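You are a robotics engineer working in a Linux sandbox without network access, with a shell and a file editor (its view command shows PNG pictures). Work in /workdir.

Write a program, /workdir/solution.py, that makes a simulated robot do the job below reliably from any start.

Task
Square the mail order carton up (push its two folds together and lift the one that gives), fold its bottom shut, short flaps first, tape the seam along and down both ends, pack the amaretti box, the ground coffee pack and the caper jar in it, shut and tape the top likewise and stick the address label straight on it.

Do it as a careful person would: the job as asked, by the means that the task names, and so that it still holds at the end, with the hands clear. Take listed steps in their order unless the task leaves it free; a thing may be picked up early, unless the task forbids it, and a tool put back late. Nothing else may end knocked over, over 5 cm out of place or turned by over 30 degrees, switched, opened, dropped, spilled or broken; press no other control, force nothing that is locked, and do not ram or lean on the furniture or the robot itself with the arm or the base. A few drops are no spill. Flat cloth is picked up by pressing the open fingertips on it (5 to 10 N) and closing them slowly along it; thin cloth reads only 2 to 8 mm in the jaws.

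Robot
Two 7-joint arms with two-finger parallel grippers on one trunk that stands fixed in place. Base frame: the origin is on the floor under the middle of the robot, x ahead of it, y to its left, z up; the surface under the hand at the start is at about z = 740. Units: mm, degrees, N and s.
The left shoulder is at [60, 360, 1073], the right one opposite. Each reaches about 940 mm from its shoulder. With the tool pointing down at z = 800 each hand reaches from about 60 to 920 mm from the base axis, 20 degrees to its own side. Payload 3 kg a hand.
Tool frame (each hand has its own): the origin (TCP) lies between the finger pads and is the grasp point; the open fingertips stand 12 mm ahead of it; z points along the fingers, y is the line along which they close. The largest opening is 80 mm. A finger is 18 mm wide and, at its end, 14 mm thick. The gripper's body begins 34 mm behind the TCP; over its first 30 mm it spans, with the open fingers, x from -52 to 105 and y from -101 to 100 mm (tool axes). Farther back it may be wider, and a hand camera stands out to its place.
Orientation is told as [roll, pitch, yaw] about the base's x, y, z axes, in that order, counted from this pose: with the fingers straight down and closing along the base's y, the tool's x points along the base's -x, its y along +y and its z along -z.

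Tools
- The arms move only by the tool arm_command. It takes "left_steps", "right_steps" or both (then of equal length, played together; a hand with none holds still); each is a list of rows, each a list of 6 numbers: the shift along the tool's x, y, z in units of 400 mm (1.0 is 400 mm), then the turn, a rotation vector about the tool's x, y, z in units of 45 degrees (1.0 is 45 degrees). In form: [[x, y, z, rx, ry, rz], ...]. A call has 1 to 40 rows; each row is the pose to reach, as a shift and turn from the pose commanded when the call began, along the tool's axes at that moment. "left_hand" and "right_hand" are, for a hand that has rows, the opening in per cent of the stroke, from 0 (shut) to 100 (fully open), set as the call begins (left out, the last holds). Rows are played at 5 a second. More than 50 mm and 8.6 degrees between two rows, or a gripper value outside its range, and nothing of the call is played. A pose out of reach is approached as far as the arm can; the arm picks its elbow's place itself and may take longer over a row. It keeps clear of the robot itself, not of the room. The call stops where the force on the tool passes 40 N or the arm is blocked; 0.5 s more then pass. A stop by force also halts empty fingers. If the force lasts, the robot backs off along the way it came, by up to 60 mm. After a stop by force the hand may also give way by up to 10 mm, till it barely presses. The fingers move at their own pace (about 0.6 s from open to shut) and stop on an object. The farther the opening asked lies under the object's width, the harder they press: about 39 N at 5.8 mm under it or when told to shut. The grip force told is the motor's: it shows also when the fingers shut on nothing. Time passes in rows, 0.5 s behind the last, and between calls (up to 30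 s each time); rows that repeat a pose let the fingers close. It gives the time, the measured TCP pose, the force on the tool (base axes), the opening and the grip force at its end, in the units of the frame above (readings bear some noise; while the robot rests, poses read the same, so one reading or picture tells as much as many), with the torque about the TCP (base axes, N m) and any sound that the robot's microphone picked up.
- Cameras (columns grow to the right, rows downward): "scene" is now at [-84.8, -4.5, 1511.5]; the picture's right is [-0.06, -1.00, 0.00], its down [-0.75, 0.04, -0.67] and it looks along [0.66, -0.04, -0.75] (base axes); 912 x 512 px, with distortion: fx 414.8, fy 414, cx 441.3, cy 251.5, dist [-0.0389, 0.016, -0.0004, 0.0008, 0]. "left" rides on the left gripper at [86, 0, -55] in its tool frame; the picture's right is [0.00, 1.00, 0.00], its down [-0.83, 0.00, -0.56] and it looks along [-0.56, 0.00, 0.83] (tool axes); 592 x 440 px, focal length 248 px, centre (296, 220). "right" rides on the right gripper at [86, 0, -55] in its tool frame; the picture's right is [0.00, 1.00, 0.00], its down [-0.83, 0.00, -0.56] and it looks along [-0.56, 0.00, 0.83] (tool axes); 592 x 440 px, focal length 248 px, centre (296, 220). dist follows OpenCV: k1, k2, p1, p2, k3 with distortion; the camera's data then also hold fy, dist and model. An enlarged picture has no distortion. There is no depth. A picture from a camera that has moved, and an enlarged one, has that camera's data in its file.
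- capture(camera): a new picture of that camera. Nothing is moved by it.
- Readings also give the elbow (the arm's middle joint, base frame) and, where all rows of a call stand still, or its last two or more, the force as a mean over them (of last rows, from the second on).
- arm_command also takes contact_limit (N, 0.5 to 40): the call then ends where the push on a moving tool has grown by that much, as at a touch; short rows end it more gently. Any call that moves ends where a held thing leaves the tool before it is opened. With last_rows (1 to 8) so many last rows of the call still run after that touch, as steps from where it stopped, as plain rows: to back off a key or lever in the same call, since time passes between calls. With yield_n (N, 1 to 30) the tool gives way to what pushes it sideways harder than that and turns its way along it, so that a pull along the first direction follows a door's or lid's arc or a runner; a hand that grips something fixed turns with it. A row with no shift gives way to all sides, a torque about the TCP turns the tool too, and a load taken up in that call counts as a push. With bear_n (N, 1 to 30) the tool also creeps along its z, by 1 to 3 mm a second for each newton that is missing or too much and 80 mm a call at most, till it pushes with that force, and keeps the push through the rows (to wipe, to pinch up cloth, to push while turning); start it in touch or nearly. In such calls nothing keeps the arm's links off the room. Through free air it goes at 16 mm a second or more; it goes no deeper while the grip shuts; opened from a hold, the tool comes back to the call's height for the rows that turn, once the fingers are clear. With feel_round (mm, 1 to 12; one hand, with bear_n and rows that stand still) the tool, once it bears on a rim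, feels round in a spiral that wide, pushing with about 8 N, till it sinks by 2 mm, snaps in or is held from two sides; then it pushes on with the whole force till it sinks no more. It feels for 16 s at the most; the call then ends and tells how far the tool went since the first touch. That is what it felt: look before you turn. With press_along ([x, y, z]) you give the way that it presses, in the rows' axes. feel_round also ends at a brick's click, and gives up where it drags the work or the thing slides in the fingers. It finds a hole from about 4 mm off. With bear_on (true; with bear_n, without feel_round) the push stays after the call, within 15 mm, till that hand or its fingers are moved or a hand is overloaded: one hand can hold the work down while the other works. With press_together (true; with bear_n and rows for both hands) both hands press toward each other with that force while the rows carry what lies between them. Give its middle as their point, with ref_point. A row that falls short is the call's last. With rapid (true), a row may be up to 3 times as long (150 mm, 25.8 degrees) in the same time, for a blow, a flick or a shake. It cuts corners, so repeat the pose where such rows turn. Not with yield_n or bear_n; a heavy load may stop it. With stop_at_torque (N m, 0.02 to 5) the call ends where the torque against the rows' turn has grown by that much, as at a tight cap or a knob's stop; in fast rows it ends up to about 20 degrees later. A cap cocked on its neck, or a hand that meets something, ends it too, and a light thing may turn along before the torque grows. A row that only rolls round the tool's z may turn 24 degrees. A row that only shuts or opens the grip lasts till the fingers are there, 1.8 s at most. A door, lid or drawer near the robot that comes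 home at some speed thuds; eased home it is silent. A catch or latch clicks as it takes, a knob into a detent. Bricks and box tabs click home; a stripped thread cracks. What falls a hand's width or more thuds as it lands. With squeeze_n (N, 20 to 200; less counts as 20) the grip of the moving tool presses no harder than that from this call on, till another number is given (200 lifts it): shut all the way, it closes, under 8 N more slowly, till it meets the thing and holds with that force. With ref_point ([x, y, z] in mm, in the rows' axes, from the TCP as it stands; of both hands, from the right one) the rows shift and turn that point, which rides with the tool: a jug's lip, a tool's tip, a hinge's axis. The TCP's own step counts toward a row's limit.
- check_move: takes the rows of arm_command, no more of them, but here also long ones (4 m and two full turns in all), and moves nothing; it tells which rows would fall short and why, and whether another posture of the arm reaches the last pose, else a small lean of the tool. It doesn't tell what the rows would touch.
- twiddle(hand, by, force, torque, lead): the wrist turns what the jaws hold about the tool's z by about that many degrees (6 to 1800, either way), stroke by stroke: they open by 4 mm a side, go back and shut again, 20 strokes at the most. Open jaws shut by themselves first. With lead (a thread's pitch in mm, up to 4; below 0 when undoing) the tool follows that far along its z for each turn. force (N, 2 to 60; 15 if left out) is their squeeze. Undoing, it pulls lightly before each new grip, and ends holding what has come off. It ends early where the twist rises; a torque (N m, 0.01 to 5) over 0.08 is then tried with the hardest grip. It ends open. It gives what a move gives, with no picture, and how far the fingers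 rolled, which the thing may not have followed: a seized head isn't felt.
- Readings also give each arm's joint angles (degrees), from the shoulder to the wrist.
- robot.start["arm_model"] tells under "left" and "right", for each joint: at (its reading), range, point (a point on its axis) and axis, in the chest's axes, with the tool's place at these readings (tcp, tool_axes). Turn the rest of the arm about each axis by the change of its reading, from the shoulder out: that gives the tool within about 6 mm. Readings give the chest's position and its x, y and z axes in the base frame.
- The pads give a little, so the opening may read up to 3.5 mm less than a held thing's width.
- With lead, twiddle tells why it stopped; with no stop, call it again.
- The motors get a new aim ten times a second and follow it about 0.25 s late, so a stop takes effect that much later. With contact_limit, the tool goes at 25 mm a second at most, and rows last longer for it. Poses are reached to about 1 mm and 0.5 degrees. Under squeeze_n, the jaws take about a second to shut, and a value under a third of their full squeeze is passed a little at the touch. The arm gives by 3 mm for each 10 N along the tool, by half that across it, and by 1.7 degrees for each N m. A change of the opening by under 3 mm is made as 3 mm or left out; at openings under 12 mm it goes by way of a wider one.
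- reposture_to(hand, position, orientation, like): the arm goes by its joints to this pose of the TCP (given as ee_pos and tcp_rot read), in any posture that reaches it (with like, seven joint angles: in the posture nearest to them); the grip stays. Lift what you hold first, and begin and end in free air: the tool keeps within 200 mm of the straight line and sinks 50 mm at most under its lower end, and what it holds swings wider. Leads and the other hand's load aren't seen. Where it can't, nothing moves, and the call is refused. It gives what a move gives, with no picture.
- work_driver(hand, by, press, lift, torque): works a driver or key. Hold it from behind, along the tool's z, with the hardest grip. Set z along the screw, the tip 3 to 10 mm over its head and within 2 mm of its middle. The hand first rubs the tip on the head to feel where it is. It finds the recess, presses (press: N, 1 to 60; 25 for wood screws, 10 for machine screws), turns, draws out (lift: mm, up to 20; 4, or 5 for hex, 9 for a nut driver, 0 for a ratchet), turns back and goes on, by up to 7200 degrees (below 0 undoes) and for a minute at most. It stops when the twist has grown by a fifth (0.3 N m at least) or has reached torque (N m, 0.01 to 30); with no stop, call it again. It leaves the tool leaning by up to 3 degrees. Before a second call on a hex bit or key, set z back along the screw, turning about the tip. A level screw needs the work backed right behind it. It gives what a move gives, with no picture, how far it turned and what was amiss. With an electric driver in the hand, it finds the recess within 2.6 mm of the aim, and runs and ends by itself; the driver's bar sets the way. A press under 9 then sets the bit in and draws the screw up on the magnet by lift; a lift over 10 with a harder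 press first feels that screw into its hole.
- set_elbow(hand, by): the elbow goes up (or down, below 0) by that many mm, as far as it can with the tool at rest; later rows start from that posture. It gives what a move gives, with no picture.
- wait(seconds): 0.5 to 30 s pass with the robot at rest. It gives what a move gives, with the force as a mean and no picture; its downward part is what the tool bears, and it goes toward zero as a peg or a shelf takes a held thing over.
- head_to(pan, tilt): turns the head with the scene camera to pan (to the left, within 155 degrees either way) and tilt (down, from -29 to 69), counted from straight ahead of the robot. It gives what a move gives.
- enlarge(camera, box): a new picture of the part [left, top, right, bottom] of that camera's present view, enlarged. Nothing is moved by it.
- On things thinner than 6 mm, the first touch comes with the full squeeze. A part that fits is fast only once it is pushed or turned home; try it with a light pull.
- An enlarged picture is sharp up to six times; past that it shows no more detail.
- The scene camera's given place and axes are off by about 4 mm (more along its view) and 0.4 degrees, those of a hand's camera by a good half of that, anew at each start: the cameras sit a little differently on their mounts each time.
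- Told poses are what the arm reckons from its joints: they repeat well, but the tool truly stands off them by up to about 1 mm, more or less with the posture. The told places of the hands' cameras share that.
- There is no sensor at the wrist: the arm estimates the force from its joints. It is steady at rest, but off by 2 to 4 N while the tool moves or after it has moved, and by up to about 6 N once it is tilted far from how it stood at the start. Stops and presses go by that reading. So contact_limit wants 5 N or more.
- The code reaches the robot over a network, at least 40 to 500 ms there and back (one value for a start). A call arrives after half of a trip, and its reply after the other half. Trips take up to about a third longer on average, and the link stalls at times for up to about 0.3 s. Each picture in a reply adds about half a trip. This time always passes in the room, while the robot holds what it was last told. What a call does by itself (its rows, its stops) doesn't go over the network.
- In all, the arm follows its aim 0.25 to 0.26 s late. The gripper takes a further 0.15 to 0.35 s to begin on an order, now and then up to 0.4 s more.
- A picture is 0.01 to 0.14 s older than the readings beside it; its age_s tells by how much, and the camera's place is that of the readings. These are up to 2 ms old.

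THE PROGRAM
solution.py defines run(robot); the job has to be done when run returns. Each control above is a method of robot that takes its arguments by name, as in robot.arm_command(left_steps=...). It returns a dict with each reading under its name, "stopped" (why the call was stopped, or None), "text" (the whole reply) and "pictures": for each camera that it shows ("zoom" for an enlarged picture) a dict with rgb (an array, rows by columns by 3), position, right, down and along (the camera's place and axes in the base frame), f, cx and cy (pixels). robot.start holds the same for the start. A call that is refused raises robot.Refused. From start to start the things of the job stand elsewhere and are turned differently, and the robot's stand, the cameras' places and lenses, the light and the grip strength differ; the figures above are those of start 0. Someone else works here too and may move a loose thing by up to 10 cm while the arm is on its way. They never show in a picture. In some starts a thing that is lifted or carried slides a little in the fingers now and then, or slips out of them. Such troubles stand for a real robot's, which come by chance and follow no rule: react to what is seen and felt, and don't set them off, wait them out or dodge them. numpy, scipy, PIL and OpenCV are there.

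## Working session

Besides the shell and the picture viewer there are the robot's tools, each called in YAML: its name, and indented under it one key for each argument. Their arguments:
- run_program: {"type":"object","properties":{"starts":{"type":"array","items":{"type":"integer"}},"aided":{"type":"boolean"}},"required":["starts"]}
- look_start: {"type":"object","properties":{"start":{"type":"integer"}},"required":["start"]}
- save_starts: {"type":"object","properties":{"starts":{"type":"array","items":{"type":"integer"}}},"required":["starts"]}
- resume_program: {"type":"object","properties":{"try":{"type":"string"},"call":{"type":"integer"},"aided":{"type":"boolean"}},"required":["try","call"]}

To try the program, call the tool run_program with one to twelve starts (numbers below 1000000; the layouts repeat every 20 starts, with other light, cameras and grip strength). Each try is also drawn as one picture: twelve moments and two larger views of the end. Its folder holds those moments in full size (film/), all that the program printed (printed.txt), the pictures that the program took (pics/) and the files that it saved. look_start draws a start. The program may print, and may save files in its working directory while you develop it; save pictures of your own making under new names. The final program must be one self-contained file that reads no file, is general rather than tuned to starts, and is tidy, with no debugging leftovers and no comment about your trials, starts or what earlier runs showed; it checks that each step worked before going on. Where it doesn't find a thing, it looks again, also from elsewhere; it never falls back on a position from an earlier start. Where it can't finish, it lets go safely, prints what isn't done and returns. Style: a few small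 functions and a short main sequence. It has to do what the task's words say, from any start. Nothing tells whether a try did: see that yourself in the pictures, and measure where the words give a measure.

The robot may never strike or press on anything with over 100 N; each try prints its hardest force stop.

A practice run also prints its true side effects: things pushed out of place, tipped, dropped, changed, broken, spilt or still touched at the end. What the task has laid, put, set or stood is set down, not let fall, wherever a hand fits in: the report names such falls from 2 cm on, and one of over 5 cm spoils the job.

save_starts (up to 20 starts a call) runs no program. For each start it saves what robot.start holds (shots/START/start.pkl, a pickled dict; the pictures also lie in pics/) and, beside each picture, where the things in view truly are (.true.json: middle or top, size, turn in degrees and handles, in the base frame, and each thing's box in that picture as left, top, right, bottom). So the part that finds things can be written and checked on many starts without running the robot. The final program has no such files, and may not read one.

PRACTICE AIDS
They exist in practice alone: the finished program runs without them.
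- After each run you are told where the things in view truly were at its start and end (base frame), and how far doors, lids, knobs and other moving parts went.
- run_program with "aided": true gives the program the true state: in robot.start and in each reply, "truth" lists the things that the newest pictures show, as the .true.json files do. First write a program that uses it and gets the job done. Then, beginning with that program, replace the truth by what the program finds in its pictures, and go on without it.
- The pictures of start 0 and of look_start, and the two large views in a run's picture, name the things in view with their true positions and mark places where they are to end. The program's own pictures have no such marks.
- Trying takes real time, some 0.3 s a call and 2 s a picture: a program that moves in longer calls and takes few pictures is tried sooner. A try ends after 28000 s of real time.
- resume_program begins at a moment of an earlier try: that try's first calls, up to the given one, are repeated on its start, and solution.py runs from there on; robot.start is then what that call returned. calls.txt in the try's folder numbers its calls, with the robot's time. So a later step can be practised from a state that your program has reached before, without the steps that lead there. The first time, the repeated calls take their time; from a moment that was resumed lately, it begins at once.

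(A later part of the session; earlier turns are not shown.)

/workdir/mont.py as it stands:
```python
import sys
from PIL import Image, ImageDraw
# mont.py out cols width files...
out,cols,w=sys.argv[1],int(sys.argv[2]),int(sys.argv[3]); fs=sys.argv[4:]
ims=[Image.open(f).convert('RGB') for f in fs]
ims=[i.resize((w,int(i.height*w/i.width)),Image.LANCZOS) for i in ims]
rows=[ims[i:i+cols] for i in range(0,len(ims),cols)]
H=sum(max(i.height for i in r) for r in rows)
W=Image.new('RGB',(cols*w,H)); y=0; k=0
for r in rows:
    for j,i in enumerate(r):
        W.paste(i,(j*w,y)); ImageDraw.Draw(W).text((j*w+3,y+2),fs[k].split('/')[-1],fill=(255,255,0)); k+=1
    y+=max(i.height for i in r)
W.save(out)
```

```bash
cd /workdir; for s in 71 41; do echo == $s; grep -n -E "shows|TROUBLE|^==|push " runs/084_start$s/log.txt | sed -n '/tape_bottom/,$p' | cut -c1-200; done
```

```text
== 71
186:== tape_bottom
203:   shows red 1.00 (10)
213:   shows red 1.00 (10)
219:   shows red 1.00 (10)
224:   push -1.2 at (116, -48, 0) [15.5  0.   0. ]
226:   push -1.3 at (116, -48, 0) [14.  0.  0.]
228:   push -1.5 at (116, -48, 0) [12.5  0.   0. ]
230:   push -1.7 at (116, -48, 0) [11.  0.  0.]
232:   push -2.0 at (116, -48, 0) [9.5 0.  0. ]
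234:   push -1.3 at (116, -48, 0) [8. 0. 0.]
236:   push 1.0 at (116, -48, 0) [6.5 0.  0. ]
238:   push 1.4 at (116, -48, 0) [5. 0. 0.]
240:   push 2.1 at (116, -48, 0) [3.5 0.  0. ]
242:   push 2.6 at (116, -48, 0) [2. 0. 0.]
244:   push 2.2 at (116, -40, 0) [0.9 0.  0. ]
246:   push 1.9 at (116, -31, 0) [-0.5  0.   0. ]
248:   push 2.0 at (116, -22, 0) [-2.  0.  0.]
250:   push 2.2 at (116, -13, 0) [-3.5  0.   0. ]
253:   push -4.6 at (103, 10, 10) [-3.5  0.  10.5]
255:   push -4.5 at (103, 10, 10) [-3.5  0.   9. ]
257:   push -4.5 at (103, 10, 10) [-3.5  0.   7.5]
259:   push -4.2 at (103, 10, 10) [-3.5  0.   6. ]
261:   push -3.9 at (103, 10, 10) [-3.5  0.   4.5]
263:   push -3.9 at (103, 10, 10) [-3.5  0.   3. ]
265:   push -2.9 at (103, 10, 10) [-3.5  0.   1.5]
267:   push -0.1 at (103, 10, 10) [-3.5  0.   0. ]
269:   push 1.7 at (103, 10, 10) [-3.5  0.  -0.7]
271:   push 2.3 at (103, 10, 10) [-3.5  0.  -0.7]
273:   push 2.4 at (103, 10, 10) [-3.5  0.  -0.7]
275:   push 2.4 at (103, 10, 10) [-3.5  0.  -0.7]
277:   push 3.9 at (97, 10, 10) [-3.5  0.  -0.7]
279:   push 3.7 at (91, 10, 10) [-3.5  0.  -0.7]
281:   push 2.8 at (85, 10, 10) [-3.5  0.  -0.7]
292:   push 2.6 at (-122, -9, 62) [-21.    0.   -0.7]
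294:   push 2.9 at (-122, -9, 62) [-19.5   0.   -0.7]
296:   push 2.7 at (-122, -9, 62) [-18.    0.   -0.7]
298:   push 3.1 at (-122, -9, 62) [-16.5   0.   -0.7]
300:   push 3.1 at (-122, -9, 62) [-15.    0.   -0.7]
302:   push 2.5 at (-122, -9, 62) [-13.5   0.   -0.7]
304:   push 2.7 at (-122, -9, 62) [-12.    0.   -0.7]
306:   push 2.6 at (-122, -9, 62) [-10.5   0.   -0.7]
308:   push 2.8 at (-122, -9, 62) [-9.   0.  -0.7]
310:   push 3.5 at (-122, -9, 62) [-7.5  0.  -0.7]
312:   push 3.7 at (-122, -9, 62) [-6.   0.  -0.7]
314:   push 3.6 at (-122, -9, 62) [-4.5  0.  -0.7]
316:   push 5.2 at (-122, -9, 62) [-3.   0.  -0.7]
318:   push 5.7 at (-122, -9, 62) [-1.5  0.  -0.7]
320:   push 6.5 at (-122, -9, 62) [ 0.   0.  -0.7]
322:   push 7.1 at (-122, -9, 62) [ 1.2  0.  -0.7]
324:   push 5.7 at (-122, -17, 62) [ 2.   0.  -0.7]
326:   push 5.8 at (-122, -25, 62) [ 3.5  0.  -0.7]
328:   push 5.5 at (-122, -33, 62) [ 5.   0.  -0.7]
330:   push 5.6 at (-122, -41, 62) [ 6.5  0.  -0.7]
332:   push 4.9 at (-122, -49, 62) [ 8.   0.  -0.7]
355:   shows tape 1.00 (82)
358:   shows tape 1.00 (82)
361:   shows tape 0.67 (55)
362:!! TROUBLE <run_path>.Trouble: the tape does not cover the seam and both ends
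386:   shows red 1.00 (10)
396:   shows red 1.00 (10)
402:   shows red 1.00 (10)
407:   push -1.8 at (116, -48, 0) [15.5  0.   0. ]
409:   push -2.2 at (116, -48, 0) [14.  0.  0.]
411:   push -1.8 at (116, -48, 0) [12.5  0.   0. ]
413:   push -1.7 at (116, -48, 0) [11.  0.  0.]
415:   push -1.3 at (116, -48, 0) [9.5 0.  0. ]
417:   push -1.3 at (116, -48, 0) [8. 0. 0.]
419:   push 0.0 at (116, -48, 0) [6.5 0.  0. ]
421:   push 1.2 at (116, -48, 0) [5. 0. 0.]
423:   push 1.4 at (116, -48, 0) [3.5 0.  0. ]
425:   push 1.6 at (116, -48, 0) [2. 0. 0.]
427:   push 1.7 at (116, -48, 0) [0.7 0.  0. ]
429:   push 1.9 at (116, -40, 0) [-0.7  0.   0. ]
431:   push 2.4 at (116, -31, 0) [-1.8  0.   0. ]
433:   push 1.8 at (116, -22, 0) [-2.6  0.   0. ]
435:   push 1.7 at (116, -13, 0) [-3.9  0.   0. ]
438:   push -3.7 at (103, 10, 10) [-3.9  0.  10.5]
440:   push -3.2 at (103, 10, 10) [-3.9  0.   9. ]
442:   push -3.6 at (103, 10, 10) [-3.9  0.   7.5]
444:   push -3.5 at (103, 10, 10) [-3.9  0.   6. ]
446:   push -3.7 at (103, 10, 10) [-3.9  0.   4.5]
448:   push -3.4 at (103, 10, 10) [-3.9  0.   3. ]
450:   push -1.7 at (103, 10, 10) [-3.9  0.   1.5]
452:   push 2.6 at (103, 10, 10) [-3.9  0.   0. ]
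454:   push 2.9 at (103, 10, 10) [-3.9  0.   0. ]
456:   push 2.9 at (103, 10, 10) [-3.9  0.   0. ]
458:   push 2.9 at (103, 10, 10) [-3.9  0.   0. ]
460:   push 2.9 at (103, 10, 10) [-3.9  0.   0. ]
462:   push 3.1 at (97, 10, 10) [-3.9  0.   0. ]
464:   push 3.8 at (91, 10, 10) [-3.9  0.   0. ]
466:   push 3.8 at (85, 10, 10) [-3.9  0.   0. ]
477:   push 3.1 at (-122, -9, 62) [-21.4   0.    0. ]
479:   push 3.2 at (-122, -9, 62) [-19.9   0.    0. ]
481:   push 3.0 at (-122, -9, 62) [-18.4   0.    0. ]
483:   push 3.0 at (-122, -9, 62) [-16.9   0.    0. ]
485:   push 3.0 at (-122, -9, 62) [-15.4   0.    0. ]
487:   push 3.1 at (-122, -9, 62) [-13.9   0.    0. ]
489:   push 3.5 at (-122, -9, 62) [-12.4   0.    0. ]
491:   push 3.1 at (-122, -9, 62) [-10.9   0.    0. ]
493:   push 3.2 at (-122, -9, 62) [-9.4  0.   0. ]
495:   push 3.4 at (-122, -9, 62) [-7.9  0.   0. ]
497:   push 2.8 at (-122, -9, 62) [-6.4  0.   0. ]
499:   push 3.2 at (-122, -9, 62) [-4.9  0.   0. ]
501:   push 4.5 at (-122, -9, 62) [-3.4  0.   0. ]
503:   push 5.8 at (-122, -9, 62) [-1.9  0.   0. ]
505:   push 5.8 at (-122, -9, 62) [-0.4  0.   0. ]
507:   push 6.0 at (-122, -9, 62) [1.1 0.  0. ]
509:   push 5.9 at (-122, -9, 62) [2.6 0.  0. ]
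511:   push 5.1 at (-122, -17, 62) [4.1 0.  0. ]
513:   push 5.3 at (-122, -25, 62) [5.6 0.  0. ]
515:   push 6.2 at (-122, -33, 62) [7.1 0.  0. ]
517:   push 5.7 at (-122, -41, 62) [8.6 0.  0. ]
519:   push 5.9 at (-122, -49, 62) [10.1  0.   0. ]
541:   shows tape 1.00 (82)
544:   shows tape 1.00 (82)
547:   shows tape 0.62 (51)
548:!! TROUBLE <run_path>.Trouble: the tape does not cover the seam and both ends
572:   shows red 1.00 (10)
582:   shows red 1.00 (10)
588:   shows red 1.00 (10)
593:   push -1.3 at (116, -48, 0) [15.5  0.   0. ]
595:   push -1.3 at (116, -48, 0) [14.  0.  0.]
597:   push -1.2 at (116, -48, 0) [12.5  0.   0. ]
599:   push -1.7 at (116, -48, 0) [11.  0.  0.]
601:   push -1.5 at (116, -48, 0) [9.5 0.  0. ]
603:   push -0.7 at (116, -48, 0) [8. 0. 0.]
605:   push 0.3 at (116, -48, 0) [6.5 0.  0. ]
607:   push 1.2 at (116, -48, 0) [5. 0. 0.]
609:   push 1.6 at (116, -48, 0) [3.5 0.  0. ]
611:   push 1.9 at (116, -48, 0) [2. 0. 0.]
613:   push 2.2 at (116, -48, 0) [0.5 0.  0. ]
615:   push 2.2 at (116, -40, 0) [-0.9  0.   0. ]
617:   push 2.4 at (116, -31, 0) [-2.4  0.   0. ]
619:   push 2.1 at (116, -22, 0) [-3.7  0.   0. ]
621:   push 2.3 at (116, -13, 0) [-5.2  0.   0. ]
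624:   push -3.6 at (103, 10, 10) [-5.2  0.  10.5]
626:   push -3.6 at (103, 10, 10) [-5.2  0.   9. ]
628:   push -4.0 at (103, 10, 10) [-5.2  0.   7.5]
630:   push -4.0 at (103, 10, 10) [-5.2  0.   6. ]
632:   push -4.8 at (103, 10, 10) [-5.2  0.   4.5]
634:   push -4.5 at (103, 10, 10) [-5.2  0.   3. ]
636:   push -4.8 at (103, 10, 10) [-5.2  0.   1.5]
638:   push -1.5 at (103, 10, 10) [-5.2  0.   0. ]
640:   push 3.4 at (103, 10, 10) [-5.2  0.  -1.5]
642:   push 3.2 at (103, 10, 10) [-5.2  0.  -1.5]
644:   push 3.2 at (103, 10, 10) [-5.2  0.  -1.5]
646:   push 3.3 at (103, 10, 10) [-5.2  0.  -1.5]
648:   push 3.4 at (97, 10, 10) [-5.2  0.  -1.5]
650:   push 2.7 at (91, 10, 10) [-5.2  0.  -1.5]
652:   push 3.9 at (85, 10, 10) [-5.2  0.  -1.5]
663:   push 1.8 at (-122, -9, 68) [-22.7   0.   -1.5]
665:   push 2.2 at (-122, -9, 68) [-21.2   0.   -1.5]
667:   push 2.6 at (-122, -9, 68) [-19.7   0.   -1.5]
669:   push 2.6 at (-122, -9, 68) [-18.2   0.   -1.5]
671:   push 2.1 at (-122, -9, 68) [-16.7   0.   -1.5]
673:   push 2.6 at (-122, -9, 68) [-15.2   0.   -1.5]
675:   push 2.7 at (-122, -9, 68) [-13.7   0.   -1.5]
677:   push 3.0 at (-122, -9, 68) [-12.2   0.   -1.5]
679:   push 3.3 at (-122, -9, 68) [-10.7   0.   -1.5]
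681:   push 2.8 at (-122, -9, 68) [-9.2  0.  -1.5]
683:   push 3.0 at (-122, -9, 68) [-7.7  0.  -1.5]
685:   push 3.5 at (-122, -9, 68) [-6.2  0.  -1.5]
687:   push 2.9 at (-122, -9, 68) [-4.7  0.  -1.5]
689:   push 4.8 at (-122, -9, 68) [-3.2  0.  -1.5]
691:   push 6.2 at (-122, -9, 68) [-1.7  0.  -1.5]
693:   push 5.8 at (-122, -9, 68) [-0.6  0.  -1.5]
695:   push 6.1 at (-122, -9, 68) [ 0.7  0.  -1.5]
697:   push 5.2 at (-122, -17, 68) [ 1.9  0.  -1.5]
699:   push 6.2 at (-122, -25, 68) [ 3.4  0.  -1.5]
701:   push 6.0 at (-122, -33, 68) [ 4.4  0.  -1.5]
703:   push 6.9 at (-122, -41, 68) [ 5.6  0.  -1.5]
705:   push 5.6 at (-122, -49, 68) [ 6.2  0.  -1.5]
728:   shows tape 1.00 (82)
731:   shows tape 1.00 (82)
734:   shows tape 0.70 (57)
735:!! TROUBLE <run_path>.Trouble: the tape does not cover the seam and both ends
759:   shows red 0.00 (0)
762:   shows red 0.00 (0)
765:   shows red 1.00 (10)
775:   shows red 1.00 (10)
781:   shows red 1.00 (10)
786:   push -1.3 at (116, -48, 0) [15.5  0.   0. ]
788:   push -1.0 at (116, -48, 0) [14.  0.  0.]
790:   push -1.3 at (116, -48, 0) [12.5  0.   0. ]
792:   push -1.4 at (116, -48, 0) [11.  0.  0.]
794:   push -1.3 at (116, -48, 0) [9.5 0.  0. ]
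796:   push -0.6 at (116, -48, 0) [8. 0. 0.]
798:   push 0.7 at (116, -48, 0) [6.5 0.  0. ]
800:   push 1.7 at (116, -48, 0) [5. 0. 0.]
802:   push 1.9 at (116, -48, 0) [3.5 0.  0. ]
804:   push 2.1 at (116, -48, 0) [2. 0. 0.]
806:   push 2.1 at (116, -48, 0) [0.5 0.  0. ]
808:   push 2.1 at (116, -40, 0) [-1.  0.  0.]
810:   push 2.0 at (116, -31, 0) [-2.5  0.   0. ]
812:   push 2.0 at (116, -22, 0) [-4.  0.  0.]
814:   push 2.2 at (116, -13, 0) [-5.5  0.   0. ]
817:   push -4.2 at (103, 10, 10) [-5.5  0.  10.5]
819:   push -4.3 at (103, 10, 10) [-5.5  0.   9. ]
821:   push -3.5 at (103, 10, 10) [-5.5  0.   7.5]
823:   push -3.3 at (103, 10, 10) [-5.5  0.   6. ]
825:   push -3.3 at (103, 10, 10) [-5.5  0.   4.5]
827:   push -2.7 at (103, 10, 10) [-5.5  0.   3. ]
829:   push -1.6 at (103, 10, 10) [-5.5  0.   1.5]
831:   push 3.7 at (103, 10, 10) [-5.5  0.   0. ]
833:   push 4.3 at (103, 10, 10) [-5.5  0.   0. ]
835:   push 4.3 at (103, 10, 10) [-5.5  0.   0. ]
837:   push 4.3 at (103, 10, 10) [-5.5  0.   0. ]
839:   push 4.8 at (97, 10, 10) [-5.5  0.   0. ]
841:   push 5.8 at (91, 10, 10) [-5.5  0.   0. ]
843:   push 5.4 at (85, 10, 10) [-5.5  0.   0. ]
854:   push 2.6 at (-122, -9, 68) [-23.   0.   0.]
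856:   push 2.3 at (-122, -9, 68) [-21.5   0.    0. ]
858:   push 2.6 at (-122, -9, 68) [-20.   0.   0.]
860:   push 2.6 at (-122, -9, 68) [-18.5   0.    0. ]
862:   push 2.7 at (-122, -9, 68) [-17.   0.   0.]
864:   push 2.8 at (-122, -9, 68) [-15.5   0.    0. ]
866:   push 2.5 at (-122, -9, 68) [-14.   0.   0.]
868:   push 2.9 at (-122, -9, 68) [-12.5   0.    0. ]
870:   push 2.9 at (-122, -9, 68) [-11.   0.   0.]
872:   push 3.3 at (-122, -9, 68) [-9.5  0.   0. ]
874:   push 3.1 at (-122, -9, 68) [-8.  0.  0.]
876:   push 2.9 at (-122, -9, 68) [-6.5  0.   0. ]
878:   push 3.4 at (-122, -9, 68) [-5.  0.  0.]
880:   push 3.8 at (-122, -9, 68) [-3.5  0.   0. ]
882:   push 5.5 at (-122, -9, 68) [-2.  0.  0.]
884:   push 6.1 at (-122, -9, 68) [-0.5  0.   0. ]
886:   push 6.1 at (-122, -9, 68) [0.8 0.  0. ]
888:   push 6.6 at (-122, -9, 68) [2.1 0.  0. ]
890:   push 6.3 at (-122, -17, 68) [3.1 0.  0. ]
892:   push 6.0 at (-122, -25, 68) [4.3 0.  0. ]
894:   push 6.2 at (-122, -33, 68) [5.7 0.  0. ]
896:   push 6.4 at (-122, -41, 68) [7. 0. 0.]
898:   push 6.7 at (-122, -49, 68) [8.1 0.  0. ]
920:   shows tape 1.00 (82)
923:   shows tape 1.00 (82)
926:   shows tape 0.11 (9)
927:!! TROUBLE <run_path>.Trouble: the tape does not cover the seam and both ends
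== 41
193:== tape_bottom
211:   shows red 1.00 (10)
217:   shows red 1.00 (10)
222:   push 0.5 at (116, -48, 0) [15.5  0.   0. ]
224:   push 0.5 at (116, -48, 0) [14.  0.  0.]
226:   push 0.3 at (116, -48, 0) [12.5  0.   0. ]
228:   push 0.1 at (116, -48, 0) [11.  0.  0.]
230:   push 0.1 at (116, -48, 0) [9.5 0.  0. ]
232:   push 2.5 at (116, -48, 0) [8. 0. 0.]
234:   push 3.6 at (116, -48, 0) [6.5 0.  0. ]
236:   push 3.8 at (116, -48, 0) [5. 0. 0.]
238:   push 4.2 at (116, -48, 0) [3.5 0.  0. ]
240:   push 4.5 at (116, -40, 0) [2.4 0.  0. ]
242:   push 3.7 at (116, -31, 0) [1.3 0.  0. ]
244:   push 3.6 at (116, -22, 0) [-0.2  0.   0. ]
246:   push 3.9 at (116, -13, 0) [-1.7  0.   0. ]
249:   push -2.8 at (103, 10, 10) [-1.7  0.  10.5]
251:   push -2.9 at (103, 10, 10) [-1.7  0.   9. ]
253:   push -3.0 at (103, 10, 10) [-1.7  0.   7.5]
255:   push 1.1 at (103, 10, 10) [-1.7  0.   6. ]
257:   push 3.8 at (103, 10, 10) [-1.7  0.   5. ]
259:   push 3.8 at (103, 10, 10) [-1.7  0.   5. ]
261:   push 3.9 at (103, 10, 10) [-1.7  0.   5. ]
263:   push 3.8 at (103, 10, 10) [-1.7  0.   5. ]
265:   push 3.8 at (97, 10, 10) [-1.7  0.   5. ]
267:   push 3.1 at (91, 10, 10) [-1.7  0.   5. ]
269:   push 4.1 at (85, 10, 10) [-1.7  0.   5. ]
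280:   push 1.2 at (-122, -9, 50) [-19.2   0.    5. ]
282:   push 1.3 at (-122, -9, 50) [-17.7   0.    5. ]
284:   push 1.2 at (-122, -9, 50) [-16.2   0.    5. ]
286:   push 1.2 at (-122, -9, 50) [-14.7   0.    5. ]
288:   push 1.1 at (-122, -9, 50) [-13.2   0.    5. ]
290:   push 1.4 at (-122, -9, 50) [-11.7   0.    5. ]
292:   push 1.4 at (-122, -9, 50) [-10.2   0.    5. ]
294:   push 1.2 at (-122, -9, 50) [-8.7  0.   5. ]
296:   push 1.7 at (-122, -9, 50) [-7.2  0.   5. ]
298:   push 3.0 at (-122, -9, 50) [-5.7  0.   5. ]
300:   push 4.1 at (-122, -9, 50) [-4.2  0.   5. ]
302:   push 4.2 at (-122, -9, 50) [-2.7  0.   5. ]
304:   push 4.1 at (-122, -9, 50) [-1.2  0.   5. ]
306:   push 4.2 at (-122, -9, 50) [0.3 0.  5. ]
308:   push 4.0 at (-122, -17, 50) [1.8 0.  5. ]
310:   push 3.7 at (-122, -25, 50) [3.3 0.  5. ]
312:   push 3.1 at (-122, -33, 50) [4.8 0.  5. ]
314:   push 2.7 at (-122, -41, 50) [6.3 0.  5. ]
316:   push 3.9 at (-122, -49, 50) [7.8 0.  5. ]
334:   shows tape 1.00 (82)
337:   shows tape 1.00 (82)
340:   shows tape 0.79 (65)
341:!! TROUBLE <run_path>.Trouble: the tape does not cover the seam and both ends
365:   shows red 1.00 (10)
371:   shows red 1.00 (10)
376:   push -0.5 at (116, -48, 0) [15.5  0.   0. ]
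378:   push -0.5 at (116, -48, 0) [14.  0.  0.]
380:   push -0.7 at (116, -48, 0) [12.5  0.   0. ]
382:   push -0.7 at (116, -48, 0) [11.  0.  0.]
384:   push -0.7 at (116, -48, 0) [9.5 0.  0. ]
386:   push 0.4 at (116, -48, 0) [8. 0. 0.]
388:   push 1.9 at (116, -48, 0) [6.5 0.  0. ]
390:   push 2.1 at (116, -48, 0) [5. 0. 0.]
392:   push 2.5 at (116, -48, 0) [3.5 0.  0. ]
394:   push 2.9 at (116, -48, 0) [2. 0. 0.]
396:   push 3.1 at (116, -40, 0) [0.6 0.  0. ]
398:   push 3.3 at (116, -31, 0) [-0.7  0.   0. ]
400:   push 3.4 at (116, -22, 0) [-1.8  0.   0. ]
402:   push 3.8 at (116, -13, 0) [-2.8  0.   0. ]
405:   push -4.4 at (103, 10, 10) [-2.8  0.  10.5]
407:   push -4.2 at (103, 10, 10) [-2.8  0.   9. ]
409:   push -4.3 at (103, 10, 10) [-2.8  0.   7.5]
411:   push -3.7 at (103, 10, 10) [-2.8  0.   6. ]
413:   push -3.0 at (103, 10, 10) [-2.8  0.   4.5]
415:   push 0.3 at (103, 10, 10) [-2.8  0.   3. ]
417:   push 3.5 at (103, 10, 10) [-2.8  0.   2.4]
419:   push 3.4 at (103, 10, 10) [-2.8  0.   2.4]
421:   push 3.4 at (103, 10, 10) [-2.8  0.   2.4]
423:   push 3.4 at (103, 10, 10) [-2.8  0.   2.4]
425:   push 3.6 at (97, 10, 10) [-2.8  0.   2.4]
427:   push 3.4 at (91, 10, 10) [-2.8  0.   2.4]
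429:   push 3.3 at (85, 10, 10) [-2.8  0.   2.4]
440:   push 0.3 at (-122, -9, 50) [-20.3   0.    2.4]
442:   push 0.5 at (-122, -9, 50) [-18.8   0.    2.4]
444:   push 0.5 at (-122, -9, 50) [-17.3   0.    2.4]
446:   push 0.6 at (-122, -9, 50) [-15.8   0.    2.4]
448:   push 0.4 at (-122, -9, 50) [-14.3   0.    2.4]
450:   push 0.2 at (-122, -9, 50) [-12.8   0.    2.4]
452:   push 0.4 at (-122, -9, 50) [-11.3   0.    2.4]
454:   push 0.8 at (-122, -9, 50) [-9.8  0.   2.4]
456:   push 0.6 at (-122, -9, 50) [-8.3  0.   2.4]
458:   push 1.2 at (-122, -9, 50) [-6.8  0.   2.4]
460:   push 3.3 at (-122, -9, 50) [-5.3  0.   2.4]
462:   push 4.0 at (-122, -9, 50) [-3.8  0.   2.4]
464:   push 4.0 at (-122, -9, 50) [-2.5  0.   2.4]
466:   push 3.6 at (-122, -9, 50) [-1.1  0.   2.4]
468:   push 3.6 at (-122, -17, 50) [0.4 0.  2.4]
470:   push 4.2 at (-122, -25, 50) [1.9 0.  2.4]
472:   push 3.6 at (-122, -33, 50) [3.1 0.  2.4]
474:   push 3.2 at (-122, -41, 50) [4.6 0.  2.4]
476:   push 4.0 at (-122, -49, 50) [6.1 0.  2.4]
494:   shows tape 1.00 (82)
497:   shows tape 1.00 (82)
500:   shows tape 0.55 (45)
501:!! TROUBLE <run_path>.Trouble: the tape does not cover the seam and both ends
525:   shows red 1.00 (10)
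531:   shows red 1.00 (10)
536:   push -0.1 at (116, -48, 0) [15.5  0.   0. ]
538:   push 0.1 at (116, -48, 0) [14.  0.  0.]
540:   push 0.1 at (116, -48, 0) [12.5  0.   0. ]
542:   push -0.0 at (116, -48, 0) [11.  0.  0.]
544:   push 1.0 at (116, -48, 0) [9.5 0.  0. ]
546:   push 2.2 at (116, -48, 0) [8. 0. 0.]
548:   push 2.6 at (116, -48, 0) [6.5 0.  0. ]
550:   push 3.2 at (116, -48, 0) [5. 0. 0.]
552:   push 3.6 at (116, -48, 0) [3.5 0.  0. ]
554:   push 3.5 at (116, -40, 0) [2.1 0.  0. ]
556:   push 3.6 at (116, -31, 0) [0.7 0.  0. ]
558:   push 3.5 at (116, -22, 0) [-0.6  0.   0. ]
560:   push 3.4 at (116, -13, 0) [-2.  0.  0.]
563:   push -4.4 at (103, 10, 10) [-2.   0.  10.5]
565:   push -3.7 at (103, 10, 10) [-2.  0.  9.]
567:   push -3.8 at (103, 10, 10) [-2.   0.   7.5]
569:   push -4.2 at (103, 10, 10) [-2.  0.  6.]
571:   push -4.1 at (103, 10, 10) [-2.   0.   4.5]
573:   push -2.2 at (103, 10, 10) [-2.  0.  3.]
575:   push 2.0 at (103, 10, 10) [-2.   0.   1.5]
577:   push 2.0 at (103, 10, 10) [-2.   0.   1.5]
579:   push 2.2 at (103, 10, 10) [-2.   0.   1.5]
581:   push 2.1 at (103, 10, 10) [-2.   0.   1.5]
583:   push 2.2 at (103, 10, 10) [-2.   0.   1.5]
585:   push 2.3 at (97, 10, 10) [-2.   0.   1.5]
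587:   push 3.5 at (91, 10, 10) [-2.   0.   1.5]
589:   push 3.5 at (85, 10, 10) [-2.   0.   1.5]
600:   push 0.6 at (-122, -9, 50) [-19.5   0.    1.5]
602:   push 0.7 at (-122, -9, 50) [-18.    0.    1.5]
604:   push 0.8 at (-122, -9, 50) [-16.5   0.    1.5]
606:   push 0.8 at (-122, -9, 50) [-15.    0.    1.5]
608:   push 1.2 at (-122, -9, 50) [-13.5   0.    1.5]
610:   push 1.3 at (-122, -9, 50) [-12.    0.    1.5]
612:   push 1.3 at (-122, -9, 50) [-10.5   0.    1.5]
614:   push 1.1 at (-122, -9, 50) [-9.   0.   1.5]
616:   push 1.3 at (-122, -9, 50) [-7.5  0.   1.5]
618:   push 1.0 at (-122, -9, 50) [-6.   0.   1.5]
620:   push 1.1 at (-122, -9, 50) [-4.5  0.   1.5]
622:   push 3.6 at (-122, -9, 50) [-3.   0.   1.5]
624:   push 4.1 at (-122, -9, 50) [-1.5  0.   1.5]
626:   push 4.6 at (-122, -9, 50) [-0.1  0.   1.5]
628:   push 4.3 at (-122, -9, 50) [1.1 0.  1.5]
630:   push 4.4 at (-122, -17, 50) [2.4 0.  1.5]
632:   push 3.7 at (-122, -25, 50) [3.7 0.  1.5]
634:   push 4.1 at (-122, -33, 50) [5.2 0.  1.5]
636:   push 4.2 at (-122, -41, 50) [6.6 0.  1.5]
638:   push 3.8 at (-122, -49, 50) [8.1 0.  1.5]
656:   shows tape 1.00 (82)
659:   shows tape 1.00 (82)
662:   shows tape 0.48 (39)
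663:!! TROUBLE <run_path>.Trouble: the tape does not cover the seam and both ends
687:   shows red 1.00 (10)
693:   shows red 1.00 (10)
698:   push -0.2 at (116, -48, 0) [15.5  0.   0. ]
700:   push -0.3 at (116, -48, 0) [14.  0.  0.]
702:   push -0.4 at (116, -48, 0) [12.5  0.   0. ]
704:   push -0.3 at (116, -48, 0) [11.  0.  0.]
706:   push 0.6 at (116, -48, 0) [9.5 0.  0. ]
708:   push 1.9 at (116, -48, 0) [8. 0. 0.]
710:   push 2.6 at (116, -48, 0) [6.5 0.  0. ]
712:   push 3.1 at (116, -48, 0) [5. 0. 0.]
714:   push 3.5 at (116, -48, 0) [3.5 0.  0. ]
716:   push 3.2 at (116, -40, 0) [2.4 0.  0. ]
718:   push 3.2 at (116, -31, 0) [1. 0. 0.]
720:   push 3.2 at (116, -22, 0) [-0.4  0.   0. ]
722:   push 3.4 at (116, -13, 0) [-1.8  0.   0. ]
725:   push -3.5 at (103, 10, 10) [-1.8  0.  10.5]
727:   push -3.5 at (103, 10, 10) [-1.8  0.   9. ]
729:   push -3.4 at (103, 10, 10) [-1.8  0.   7.5]
731:   push -3.3 at (103, 10, 10) [-1.8  0.   6. ]
733:   push -2.6 at (103, 10, 10) [-1.8  0.   4.5]
735:   push 2.8 at (103, 10, 10) [-1.8  0.   3. ]
737:   push 3.3 at (103, 10, 10) [-1.8  0.   3. ]
739:   push 3.2 at (103, 10, 10) [-1.8  0.   3. ]
741:   push 3.1 at (103, 10, 10) [-1.8  0.   3. ]
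743:   push 3.1 at (103, 10, 10) [-1.8  0.   3. ]
745:   push 2.6 at (97, 10, 10) [-1.8  0.   3. ]
747:   push 3.2 at (91, 10, 10) [-1.8  0.   3. ]
749:   push 2.9 at (85, 10, 10) [-1.8  0.   3. ]
760:   push 0.9 at (-122, -9, 50) [-19.3   0.    3. ]
762:   push 1.1 at (-122, -9, 50) [-17.8   0.    3. ]
764:   push 1.5 at (-122, -9, 50) [-16.3   0.    3. ]
766:   push 1.4 at (-122, -9, 50) [-14.8   0.    3. ]
768:   push 1.3 at (-122, -9, 50) [-13.3   0.    3. ]
770:   push 1.2 at (-122, -9, 50) [-11.8   0.    3. ]
772:   push 1.2 at (-122, -9, 50) [-10.3   0.    3. ]
774:   push 1.3 at (-122, -9, 50) [-8.8  0.   3. ]
776:   push 1.4 at (-122, -9, 50) [-7.3  0.   3. ]
778:   push 2.0 at (-122, -9, 50) [-5.8  0.   3. ]
780:   push 4.0 at (-122, -9, 50) [-4.3  0.   3. ]
782:   push 4.7 at (-122, -9, 50) [-2.8  0.   3. ]
784:   push 4.8 at (-122, -9, 50) [-1.5  0.   3. ]
786:   push 4.8 at (-122, -9, 50) [-0.2  0.   3. ]
788:   push 4.7 at (-122, -17, 50) [1.1 0.  3. ]
790:   push 4.5 at (-122, -25, 50) [2.5 0.  3. ]
792:   push 3.9 at (-122, -33, 50) [4. 0. 3.]
794:   push 4.6 at (-122, -41, 50) [5.5 0.  3. ]
796:   push 4.5 at (-122, -49, 50) [6.9 0.  3. ]
814:   shows tape 1.00 (82)
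817:   shows tape 1.00 (82)
820:   shows tape 0.46 (38)
821:!! TROUBLE <run_path>.Trouble: the tape does not cover the seam and both ends
```

```bash
cd /workdir; for s in 71 41; do grep -E "picture|TROUBLE" runs/084_start$s/log.txt | grep -B5 -m1 TROUBLE| cut -c1-200; done; cat src/b_vision.py
```

```text
[174] picture right bbf=88 btf=0 bw=92 fbf=88 ftf=1 lbf=96 ltf=-1 lw=87 rbf=97 I[618.0, -112.0, 921.0] -166.0 
[260] picture right bbf=90 btf=0 bw=92 fbf=90 ftf=1 lbf=90 lw=87 rbf=90 rtf=0 rw=87 C[ 616.5 -111.5  871. ] yaw 14.2 
[261] picture right bbf=90 btf=0 bw=92 fbf=90 ftf=1 lbf=90 lw=87 rbf=90 rtf=0 rw=87 C[ 616.5 -111.5  871. ] yaw 14.2 
[263] picture right bbf=90 btf=0 bw=92 fbf=90 ftf=1 lbf=90 lw=87 rbf=90 rtf=0 rw=87 C[ 616.5 -111.5  871. ] yaw 14.2 
[265] picture right bbf=90 btf=0 bw=92 fbf=90 ftf=1 lbf=90 ltf=-1 lw=87 rbf=90 I[619.0, -111.0, 921.0] -166.0 
!! TROUBLE <run_path>.Trouble: the tape does not cover the seam and both ends
[173] picture right bbf=89 btf=1 bw=92 fbf=89 ftf=0 lbf=97 ltf=-1 lw=87 I[476.0, -237.0, 921.0] -160.0 
[244] picture right bbf=90 bw=92 fbf=90 ftf=1 lbf=90 lw=87 rbf=90 rtf=0 rw=87 C[ 473.5 -235.5  871. ] yaw 20.7 
[245] picture right bbf=90 bw=92 fbf=90 ftf=1 lbf=90 lw=87 rbf=90 rtf=0 rw=87 C[ 473.5 -235.5  871. ] yaw 20.7 
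[247] picture right bbf=90 btf=1 bw=92 fbf=90 ftf=1 lbf=90 lw=87 rbf=90 rtf=0 rw=87 C[ 473.5 -235.5  871. ] yaw 20.7 
[249] picture right bbf=90 btf=1 bw=92 fbf=90 ftf=1 lbf=90 ltf=-1 lw=87 I[477.0, -235.0, 921.0] -159.0 
!! TROUBLE <run_path>.Trouble: the tape does not cover the seam and both ends


# ---------------------------------------------------------------- vision

# A colour is a list of blocks in log(red/green), log(blue/green), log(brightness) and the first two's sum,
# each counted from the table's grey.
ANY = (-9, 9)
CARD, TAPE = ((0.08, 0.3), (-0.52, -0.15), ANY, (-9, 0.015)), ((0.27, 0.7), (-9, -0.52), ANY, ANY)
COLOURS = {
    "card": [CARD],
    "tape": [TAPE],
    "carton": [CARD, TAPE],
    "red": [((0.9, 9), ANY, ANY, ANY), ((0.55, 9), (-0.45, 9), ANY, ANY), ((0.2, 9), (-0.07, 9), (0, 9), ANY)],
    "green": [((-9, -0.13), (-0.6, 0.1), ANY, ANY)],
    "gold": [((0.08, 0.36), (-9, -0.52), ANY, ANY)],
    "white": [((-0.12, 0.12), (-0.2, 0.15), (0.72, 9), ANY)],
    "table": [((-0.08, 0.08), (-0.1, 0.1), (-0.7, 0.6), ANY)],
}
FINGER_ROW = 280  # in a hand's picture, the fingers show below this row


class Picture:
    """A camera's picture with its colour cast taken out."""

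    def __init__(self, data, on_hand):
        self.origin = np.array(data["position"], float)
        self.axes = np.array([data["right"], data["down"], data["along"]], float)
        self.lens = np.array([[data["f"], 0, data["cx"]], [0, data.get("fy") or data["f"], data["cy"]], [0, 0, 1]])
        rgb = np.ascontiguousarray(data["rgb"][:, :, :3])
        if data.get("dist") is not None:
            rgb = cv2.undistort(rgb, self.lens, np.array(data["dist"], float))
        red, green, blue = np.moveaxis(np.log(cv2.GaussianBlur(rgb.astype(np.float32), (0, 0), 0.8) + 4), 2, 0)
        tones = np.dstack([red - green, blue - green, green, red + blue - 2 * green])
        samples = tones[::4, ::4].reshape(-1, 4)
        samples = samples[(samples[:, 2] > 3.3) & (samples[:, 2] < 4.8)]
        grey = np.array([0.05, -0.05, 4.2, 0])
        for radius in (0.2, 0.12, 0.08, 0.05):
            near = samples[distance(samples[:, :2], grey[:2]) < radius]
            grey = np.median(near, axis=0) if len(near) else grey
        self.tones = tones - grey
        self.open = np.ones(green.shape, bool)
        self.open[FINGER_ROW:] = not on_hand
        self.print_size = 7 if on_hand else 3

    def mask(self, colour):
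        bounds = np.array(COLOURS[colour], float).swapaxes(1, 2)
        return np.any([cv2.inRange(self.tones, low.copy(), high.copy()) for low, high in bounds], axis=0)

    def carton_mask(self, has_bottom):
        """Card and tape, with all that they enclose if it has a bottom, else without the shaded table inside."""
        mask = self.mask("carton").astype(np.uint8)
        if not has_bottom:
            return (mask > 0) & (self.tones[:, :, 2] > -0.7)
        outlines = cv2.findContours(cv2.medianBlur(mask, 3), cv2.RETR_EXTERNAL, cv2.CHAIN_APPROX_SIMPLE)[0]
        return cv2.drawContours(mask, outlines, -1, 1, cv2.FILLED) > 0

    def pixels(self, points):
        seen = (points - self.origin) @ self.axes.T @ self.lens.T
        return seen[:, :2] / np.maximum(seen[:, 2:], 20)

    def tones_at(self, points):
        return cv2.remap(self.tones, self.pixels(points).astype(np.float32)[None], None, cv2.INTER_NEAREST)[0]

    def shows(self, colour, points):
        """Tells for each of these points whether the picture has the colour there."""
        pixels = self.pixels(points).astype(np.float32)[None]
        return cv2.remap(self.mask(colour).astype(np.uint8), pixels, None, cv2.INTER_NEAREST)[0] > 0

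    def points(self, pixels, up):
        """Where these pixels lie, if that is so high over the table."""
        rays = np.c_[pixels, np.ones(len(pixels))] @ np.linalg.inv(self.lens).T @ self.axes
        return self.origin + rays * ((TABLE + up - self.origin[2]) / np.minimum(rays[:, 2:], -0.05))

    def draw(self, parts, place):
        canvas = np.zeros(self.open.shape, np.uint8)
        for part in parts:
            corners = np.round(self.pixels(place.world(part)) * 16).astype(np.int32)
            cv2.fillConvexPoly(canvas, cv2.convexHull(corners), 1, shift=4)
        return canvas

    def blobs(self, colour):
        """The convex outlines of the patches of a colour, largest first. Pale print counts with a patch."""
        mask = self.mask(colour).astype(np.uint8)
        if colour in ("red", "green"):
            reach = np.ones((self.print_size,) * 2)
            mask |= cv2.dilate(cv2.medianBlur(mask, 3), reach) & (self.tones[:, :, 2] > 0.6) & ~self.mask("card")
            mask = cv2.morphologyEx(mask, cv2.MORPH_CLOSE, reach)
        mask = cv2.medianBlur(mask, 3)
        outlines = cv2.findContours(mask, cv2.RETR_EXTERNAL, cv2.CHAIN_APPROX_NONE)[0]
        return sorted((cv2.convexHull(o)[:, 0] for o in outlines if len(o) > 12), key=cv2.contourArea, reverse=True)

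    def footprint(self, outline, up):
        """The place, length and width of the least rectangle round an outline at that height."""
        (x, y), (length, width), yaw = cv2.minAreaRect(self.points(outline, up)[:, :2].astype(np.float32))
        if width > length:
            length, width, yaw = width, length, yaw + 90
        return Place(x, y, wrap(yaw, 180)), length, width

    def filled(self, outlines):
        canvas = np.zeros(self.open.shape, np.uint8)
        for outline in outlines:
            cv2.fillConvexPoly(canvas, outline, 1)
        return canvas > 0

    def fit(self, mask, shape, place, angles=(), step=8.0):
        """Shifts, turns and folds shape(*angles) till it covers the mask best. Gives place, angles and the match."""
        gain = cv2.GaussianBlur(np.where(mask, 1, -1).astype(np.float32), (0, 0), 1.5) * self.open

        def drawn(values):
            return self.draw(shape(*values[3:]), Place(*values[:3]))

        def score(values):
            return gain[drawn(values) > 0].sum()

        values = np.array([place.x, place.y, place.yaw, *angles], float)
        best = score(values)
        moves = np.diag([1, 1] + [0.6] * (len(values) - 2))
        while step > 0.2:
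            before = best
            for move in (*moves, *-moves):
                while (trial := score(values + step * move)) > best:
                    values, best = values + step * move, trial
            step = step if best > before else step / 2
        inside = drawn(values)
        near = (cv2.dilate(inside, np.ones((15, 15))) > 0) & self.open
        match = (mask & (inside > 0))[near].sum() / max((mask | (inside > 0))[near].sum(), 1)
        return Place(*values[:3]), values[3:], match


def find_block(picture, colour, parts, wanted):
    """The place of a one-coloured convex thing, among the patches that wanted(place) accepts; or None."""
    found = []
    low, high = parts[0].min(axis=0), parts[0].max(axis=0)
    for outline in picture.blobs(colour):
        place, length, width = picture.footprint(outline, (low[2] + high[2]) / 2)
        if wanted(place) and 0.7 < length / (high - low)[0] < 1.9 and 0.7 < width / (high - low)[1] < 2.6:
            mask = picture.filled([outline])
            found += [picture.fit(mask, lambda: parts, place.moved(yaw=yaw)) for yaw in (0, 60, -60)]
    place, _, match = max(found, key=lambda fit: fit[2], default=(None, None, 0))
    return Place(place.x, place.y, wrap(place.yaw, 180)) if match > 0.72 else None


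def find_good(picture, name, wanted):
    return find_block(picture, GOODS[name][0], good_shape(name), wanted)


def find_label(picture, wanted, up=75):
    return find_block(picture, "white", label_shape(up), wanted)


def shows_handle(picture, gun):
    return picture.shows("red", gun.world(patch((-130, -90), (-20, -12)) + 33 * Z)).mean() > 0.5


def find_gun(picture, wanted):
    found = []
    outlines = [o for o in picture.blobs("red") if wanted(picture.footprint(o, 30)[0])]
    for outline in outlines:
        hub, length, width = picture.footprint(outline, 56)
        if 42 < width and length < 95:
            for yaw in range(-180, 180, 30):
                guess = Place(hub.x, hub.y, yaw).moved(-37, -10)
                found.append(picture.fit(picture.filled(outlines), lambda: GUN_SHAPE, guess))
    place, _, match = max(found, key=lambda fit: fit[2], default=(None, None, 0))
    return Place(place.x, place.y, wrap(place.yaw)) if match > 0.72 and shows_handle(picture, place) else None


def find_gun_handle(picture, wanted):
    """The middle of the handle, heading for the roll, on whichever side the gun lies."""
    for outline in picture.blobs("red"):
        handle, length, width = picture.footprint(outline, 32)
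        if wanted(handle) and 105 < length < 175 and width < 60:
            ends = handle, handle.moved(yaw=180)
            shares = [picture.shows("tape", end.world(patch((70, 180), (-80, 80)) + 50 * Z)).mean() for end in ends]
            if max(shares) > 0.08:
                return ends[np.argmax(shares)]
    return None


def find_flat_carton(picture, wanted):
    for outline in picture.blobs("card"):
        place, length, width = picture.footprint(outline, 8)
        if wanted(place) and abs(length - 375) < 50 and abs(width - 262) < 50:
            place = Place(place.x, place.y, wrap(place.yaw, 180, 80))
            place, _, match = picture.fit(picture.mask("card"), lambda: lying_shape(2), place)
            if match > 0.8:
                return place
    return None


def find_table(picture):
    """The x of the table's front edge, the y of its left one, and points along the foot of the leaflet behind."""
    xs, ys = np.arange(200, 1200, 4), np.arange(-700, 700, 4)
    pixels = picture.pixels(block(xs, ys, [TABLE])).astype(np.float32).reshape(len(xs), len(ys), 2)

    def plan(colour):
        mask = cv2.remap(picture.mask(colour).astype(np.uint8), pixels, None, cv2.INTER_NEAREST)
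        return cv2.morphologyEx(mask, cv2.MORPH_OPEN, np.ones((5, 5)))

    _, patches, sizes, _ = cv2.connectedComponentsWithStats(plan("table"))
    top = patches == 1 + sizes[1:, cv2.CC_STAT_AREA].argmax()
    front = np.percentile(xs[top[:, top.any(axis=0)].argmax(axis=0)], 20) + 10
    left = np.median(ys[::-1][top[abs(xs - front - 200) < 150, ::-1].argmax(axis=1)]) - 10
    paper = plan("white") * (xs > front + 340)[:, None]
    paper[-1] = 1
    return front, left, np.c_[xs[paper.argmax(axis=0)], ys, np.full(len(ys), TABLE)][(ys < 0)][::4]
```

```bash
cd /workdir; python3 mont.py v/m.png 3 1500 runs/084_start71/p26{1,3,5}_right.png runs/084_start41/p24{5,7,9}_right.png
```

```text
(no output)
```

View /workdir/v/m.png

```text
read_image /workdir/v/m.png failed: ret.returncode=1, ret.stderr=b'convert: the picture is 4500x2228 pixels; each side may be at most 4096\n'
```

```bash
cd /workdir; python3 mont.py v/m.png 3 592 runs/084_start71/p26{1,3,5}_right.png runs/084_start41/p24{5,7,9}_right.png
```

```text
(no output)
```

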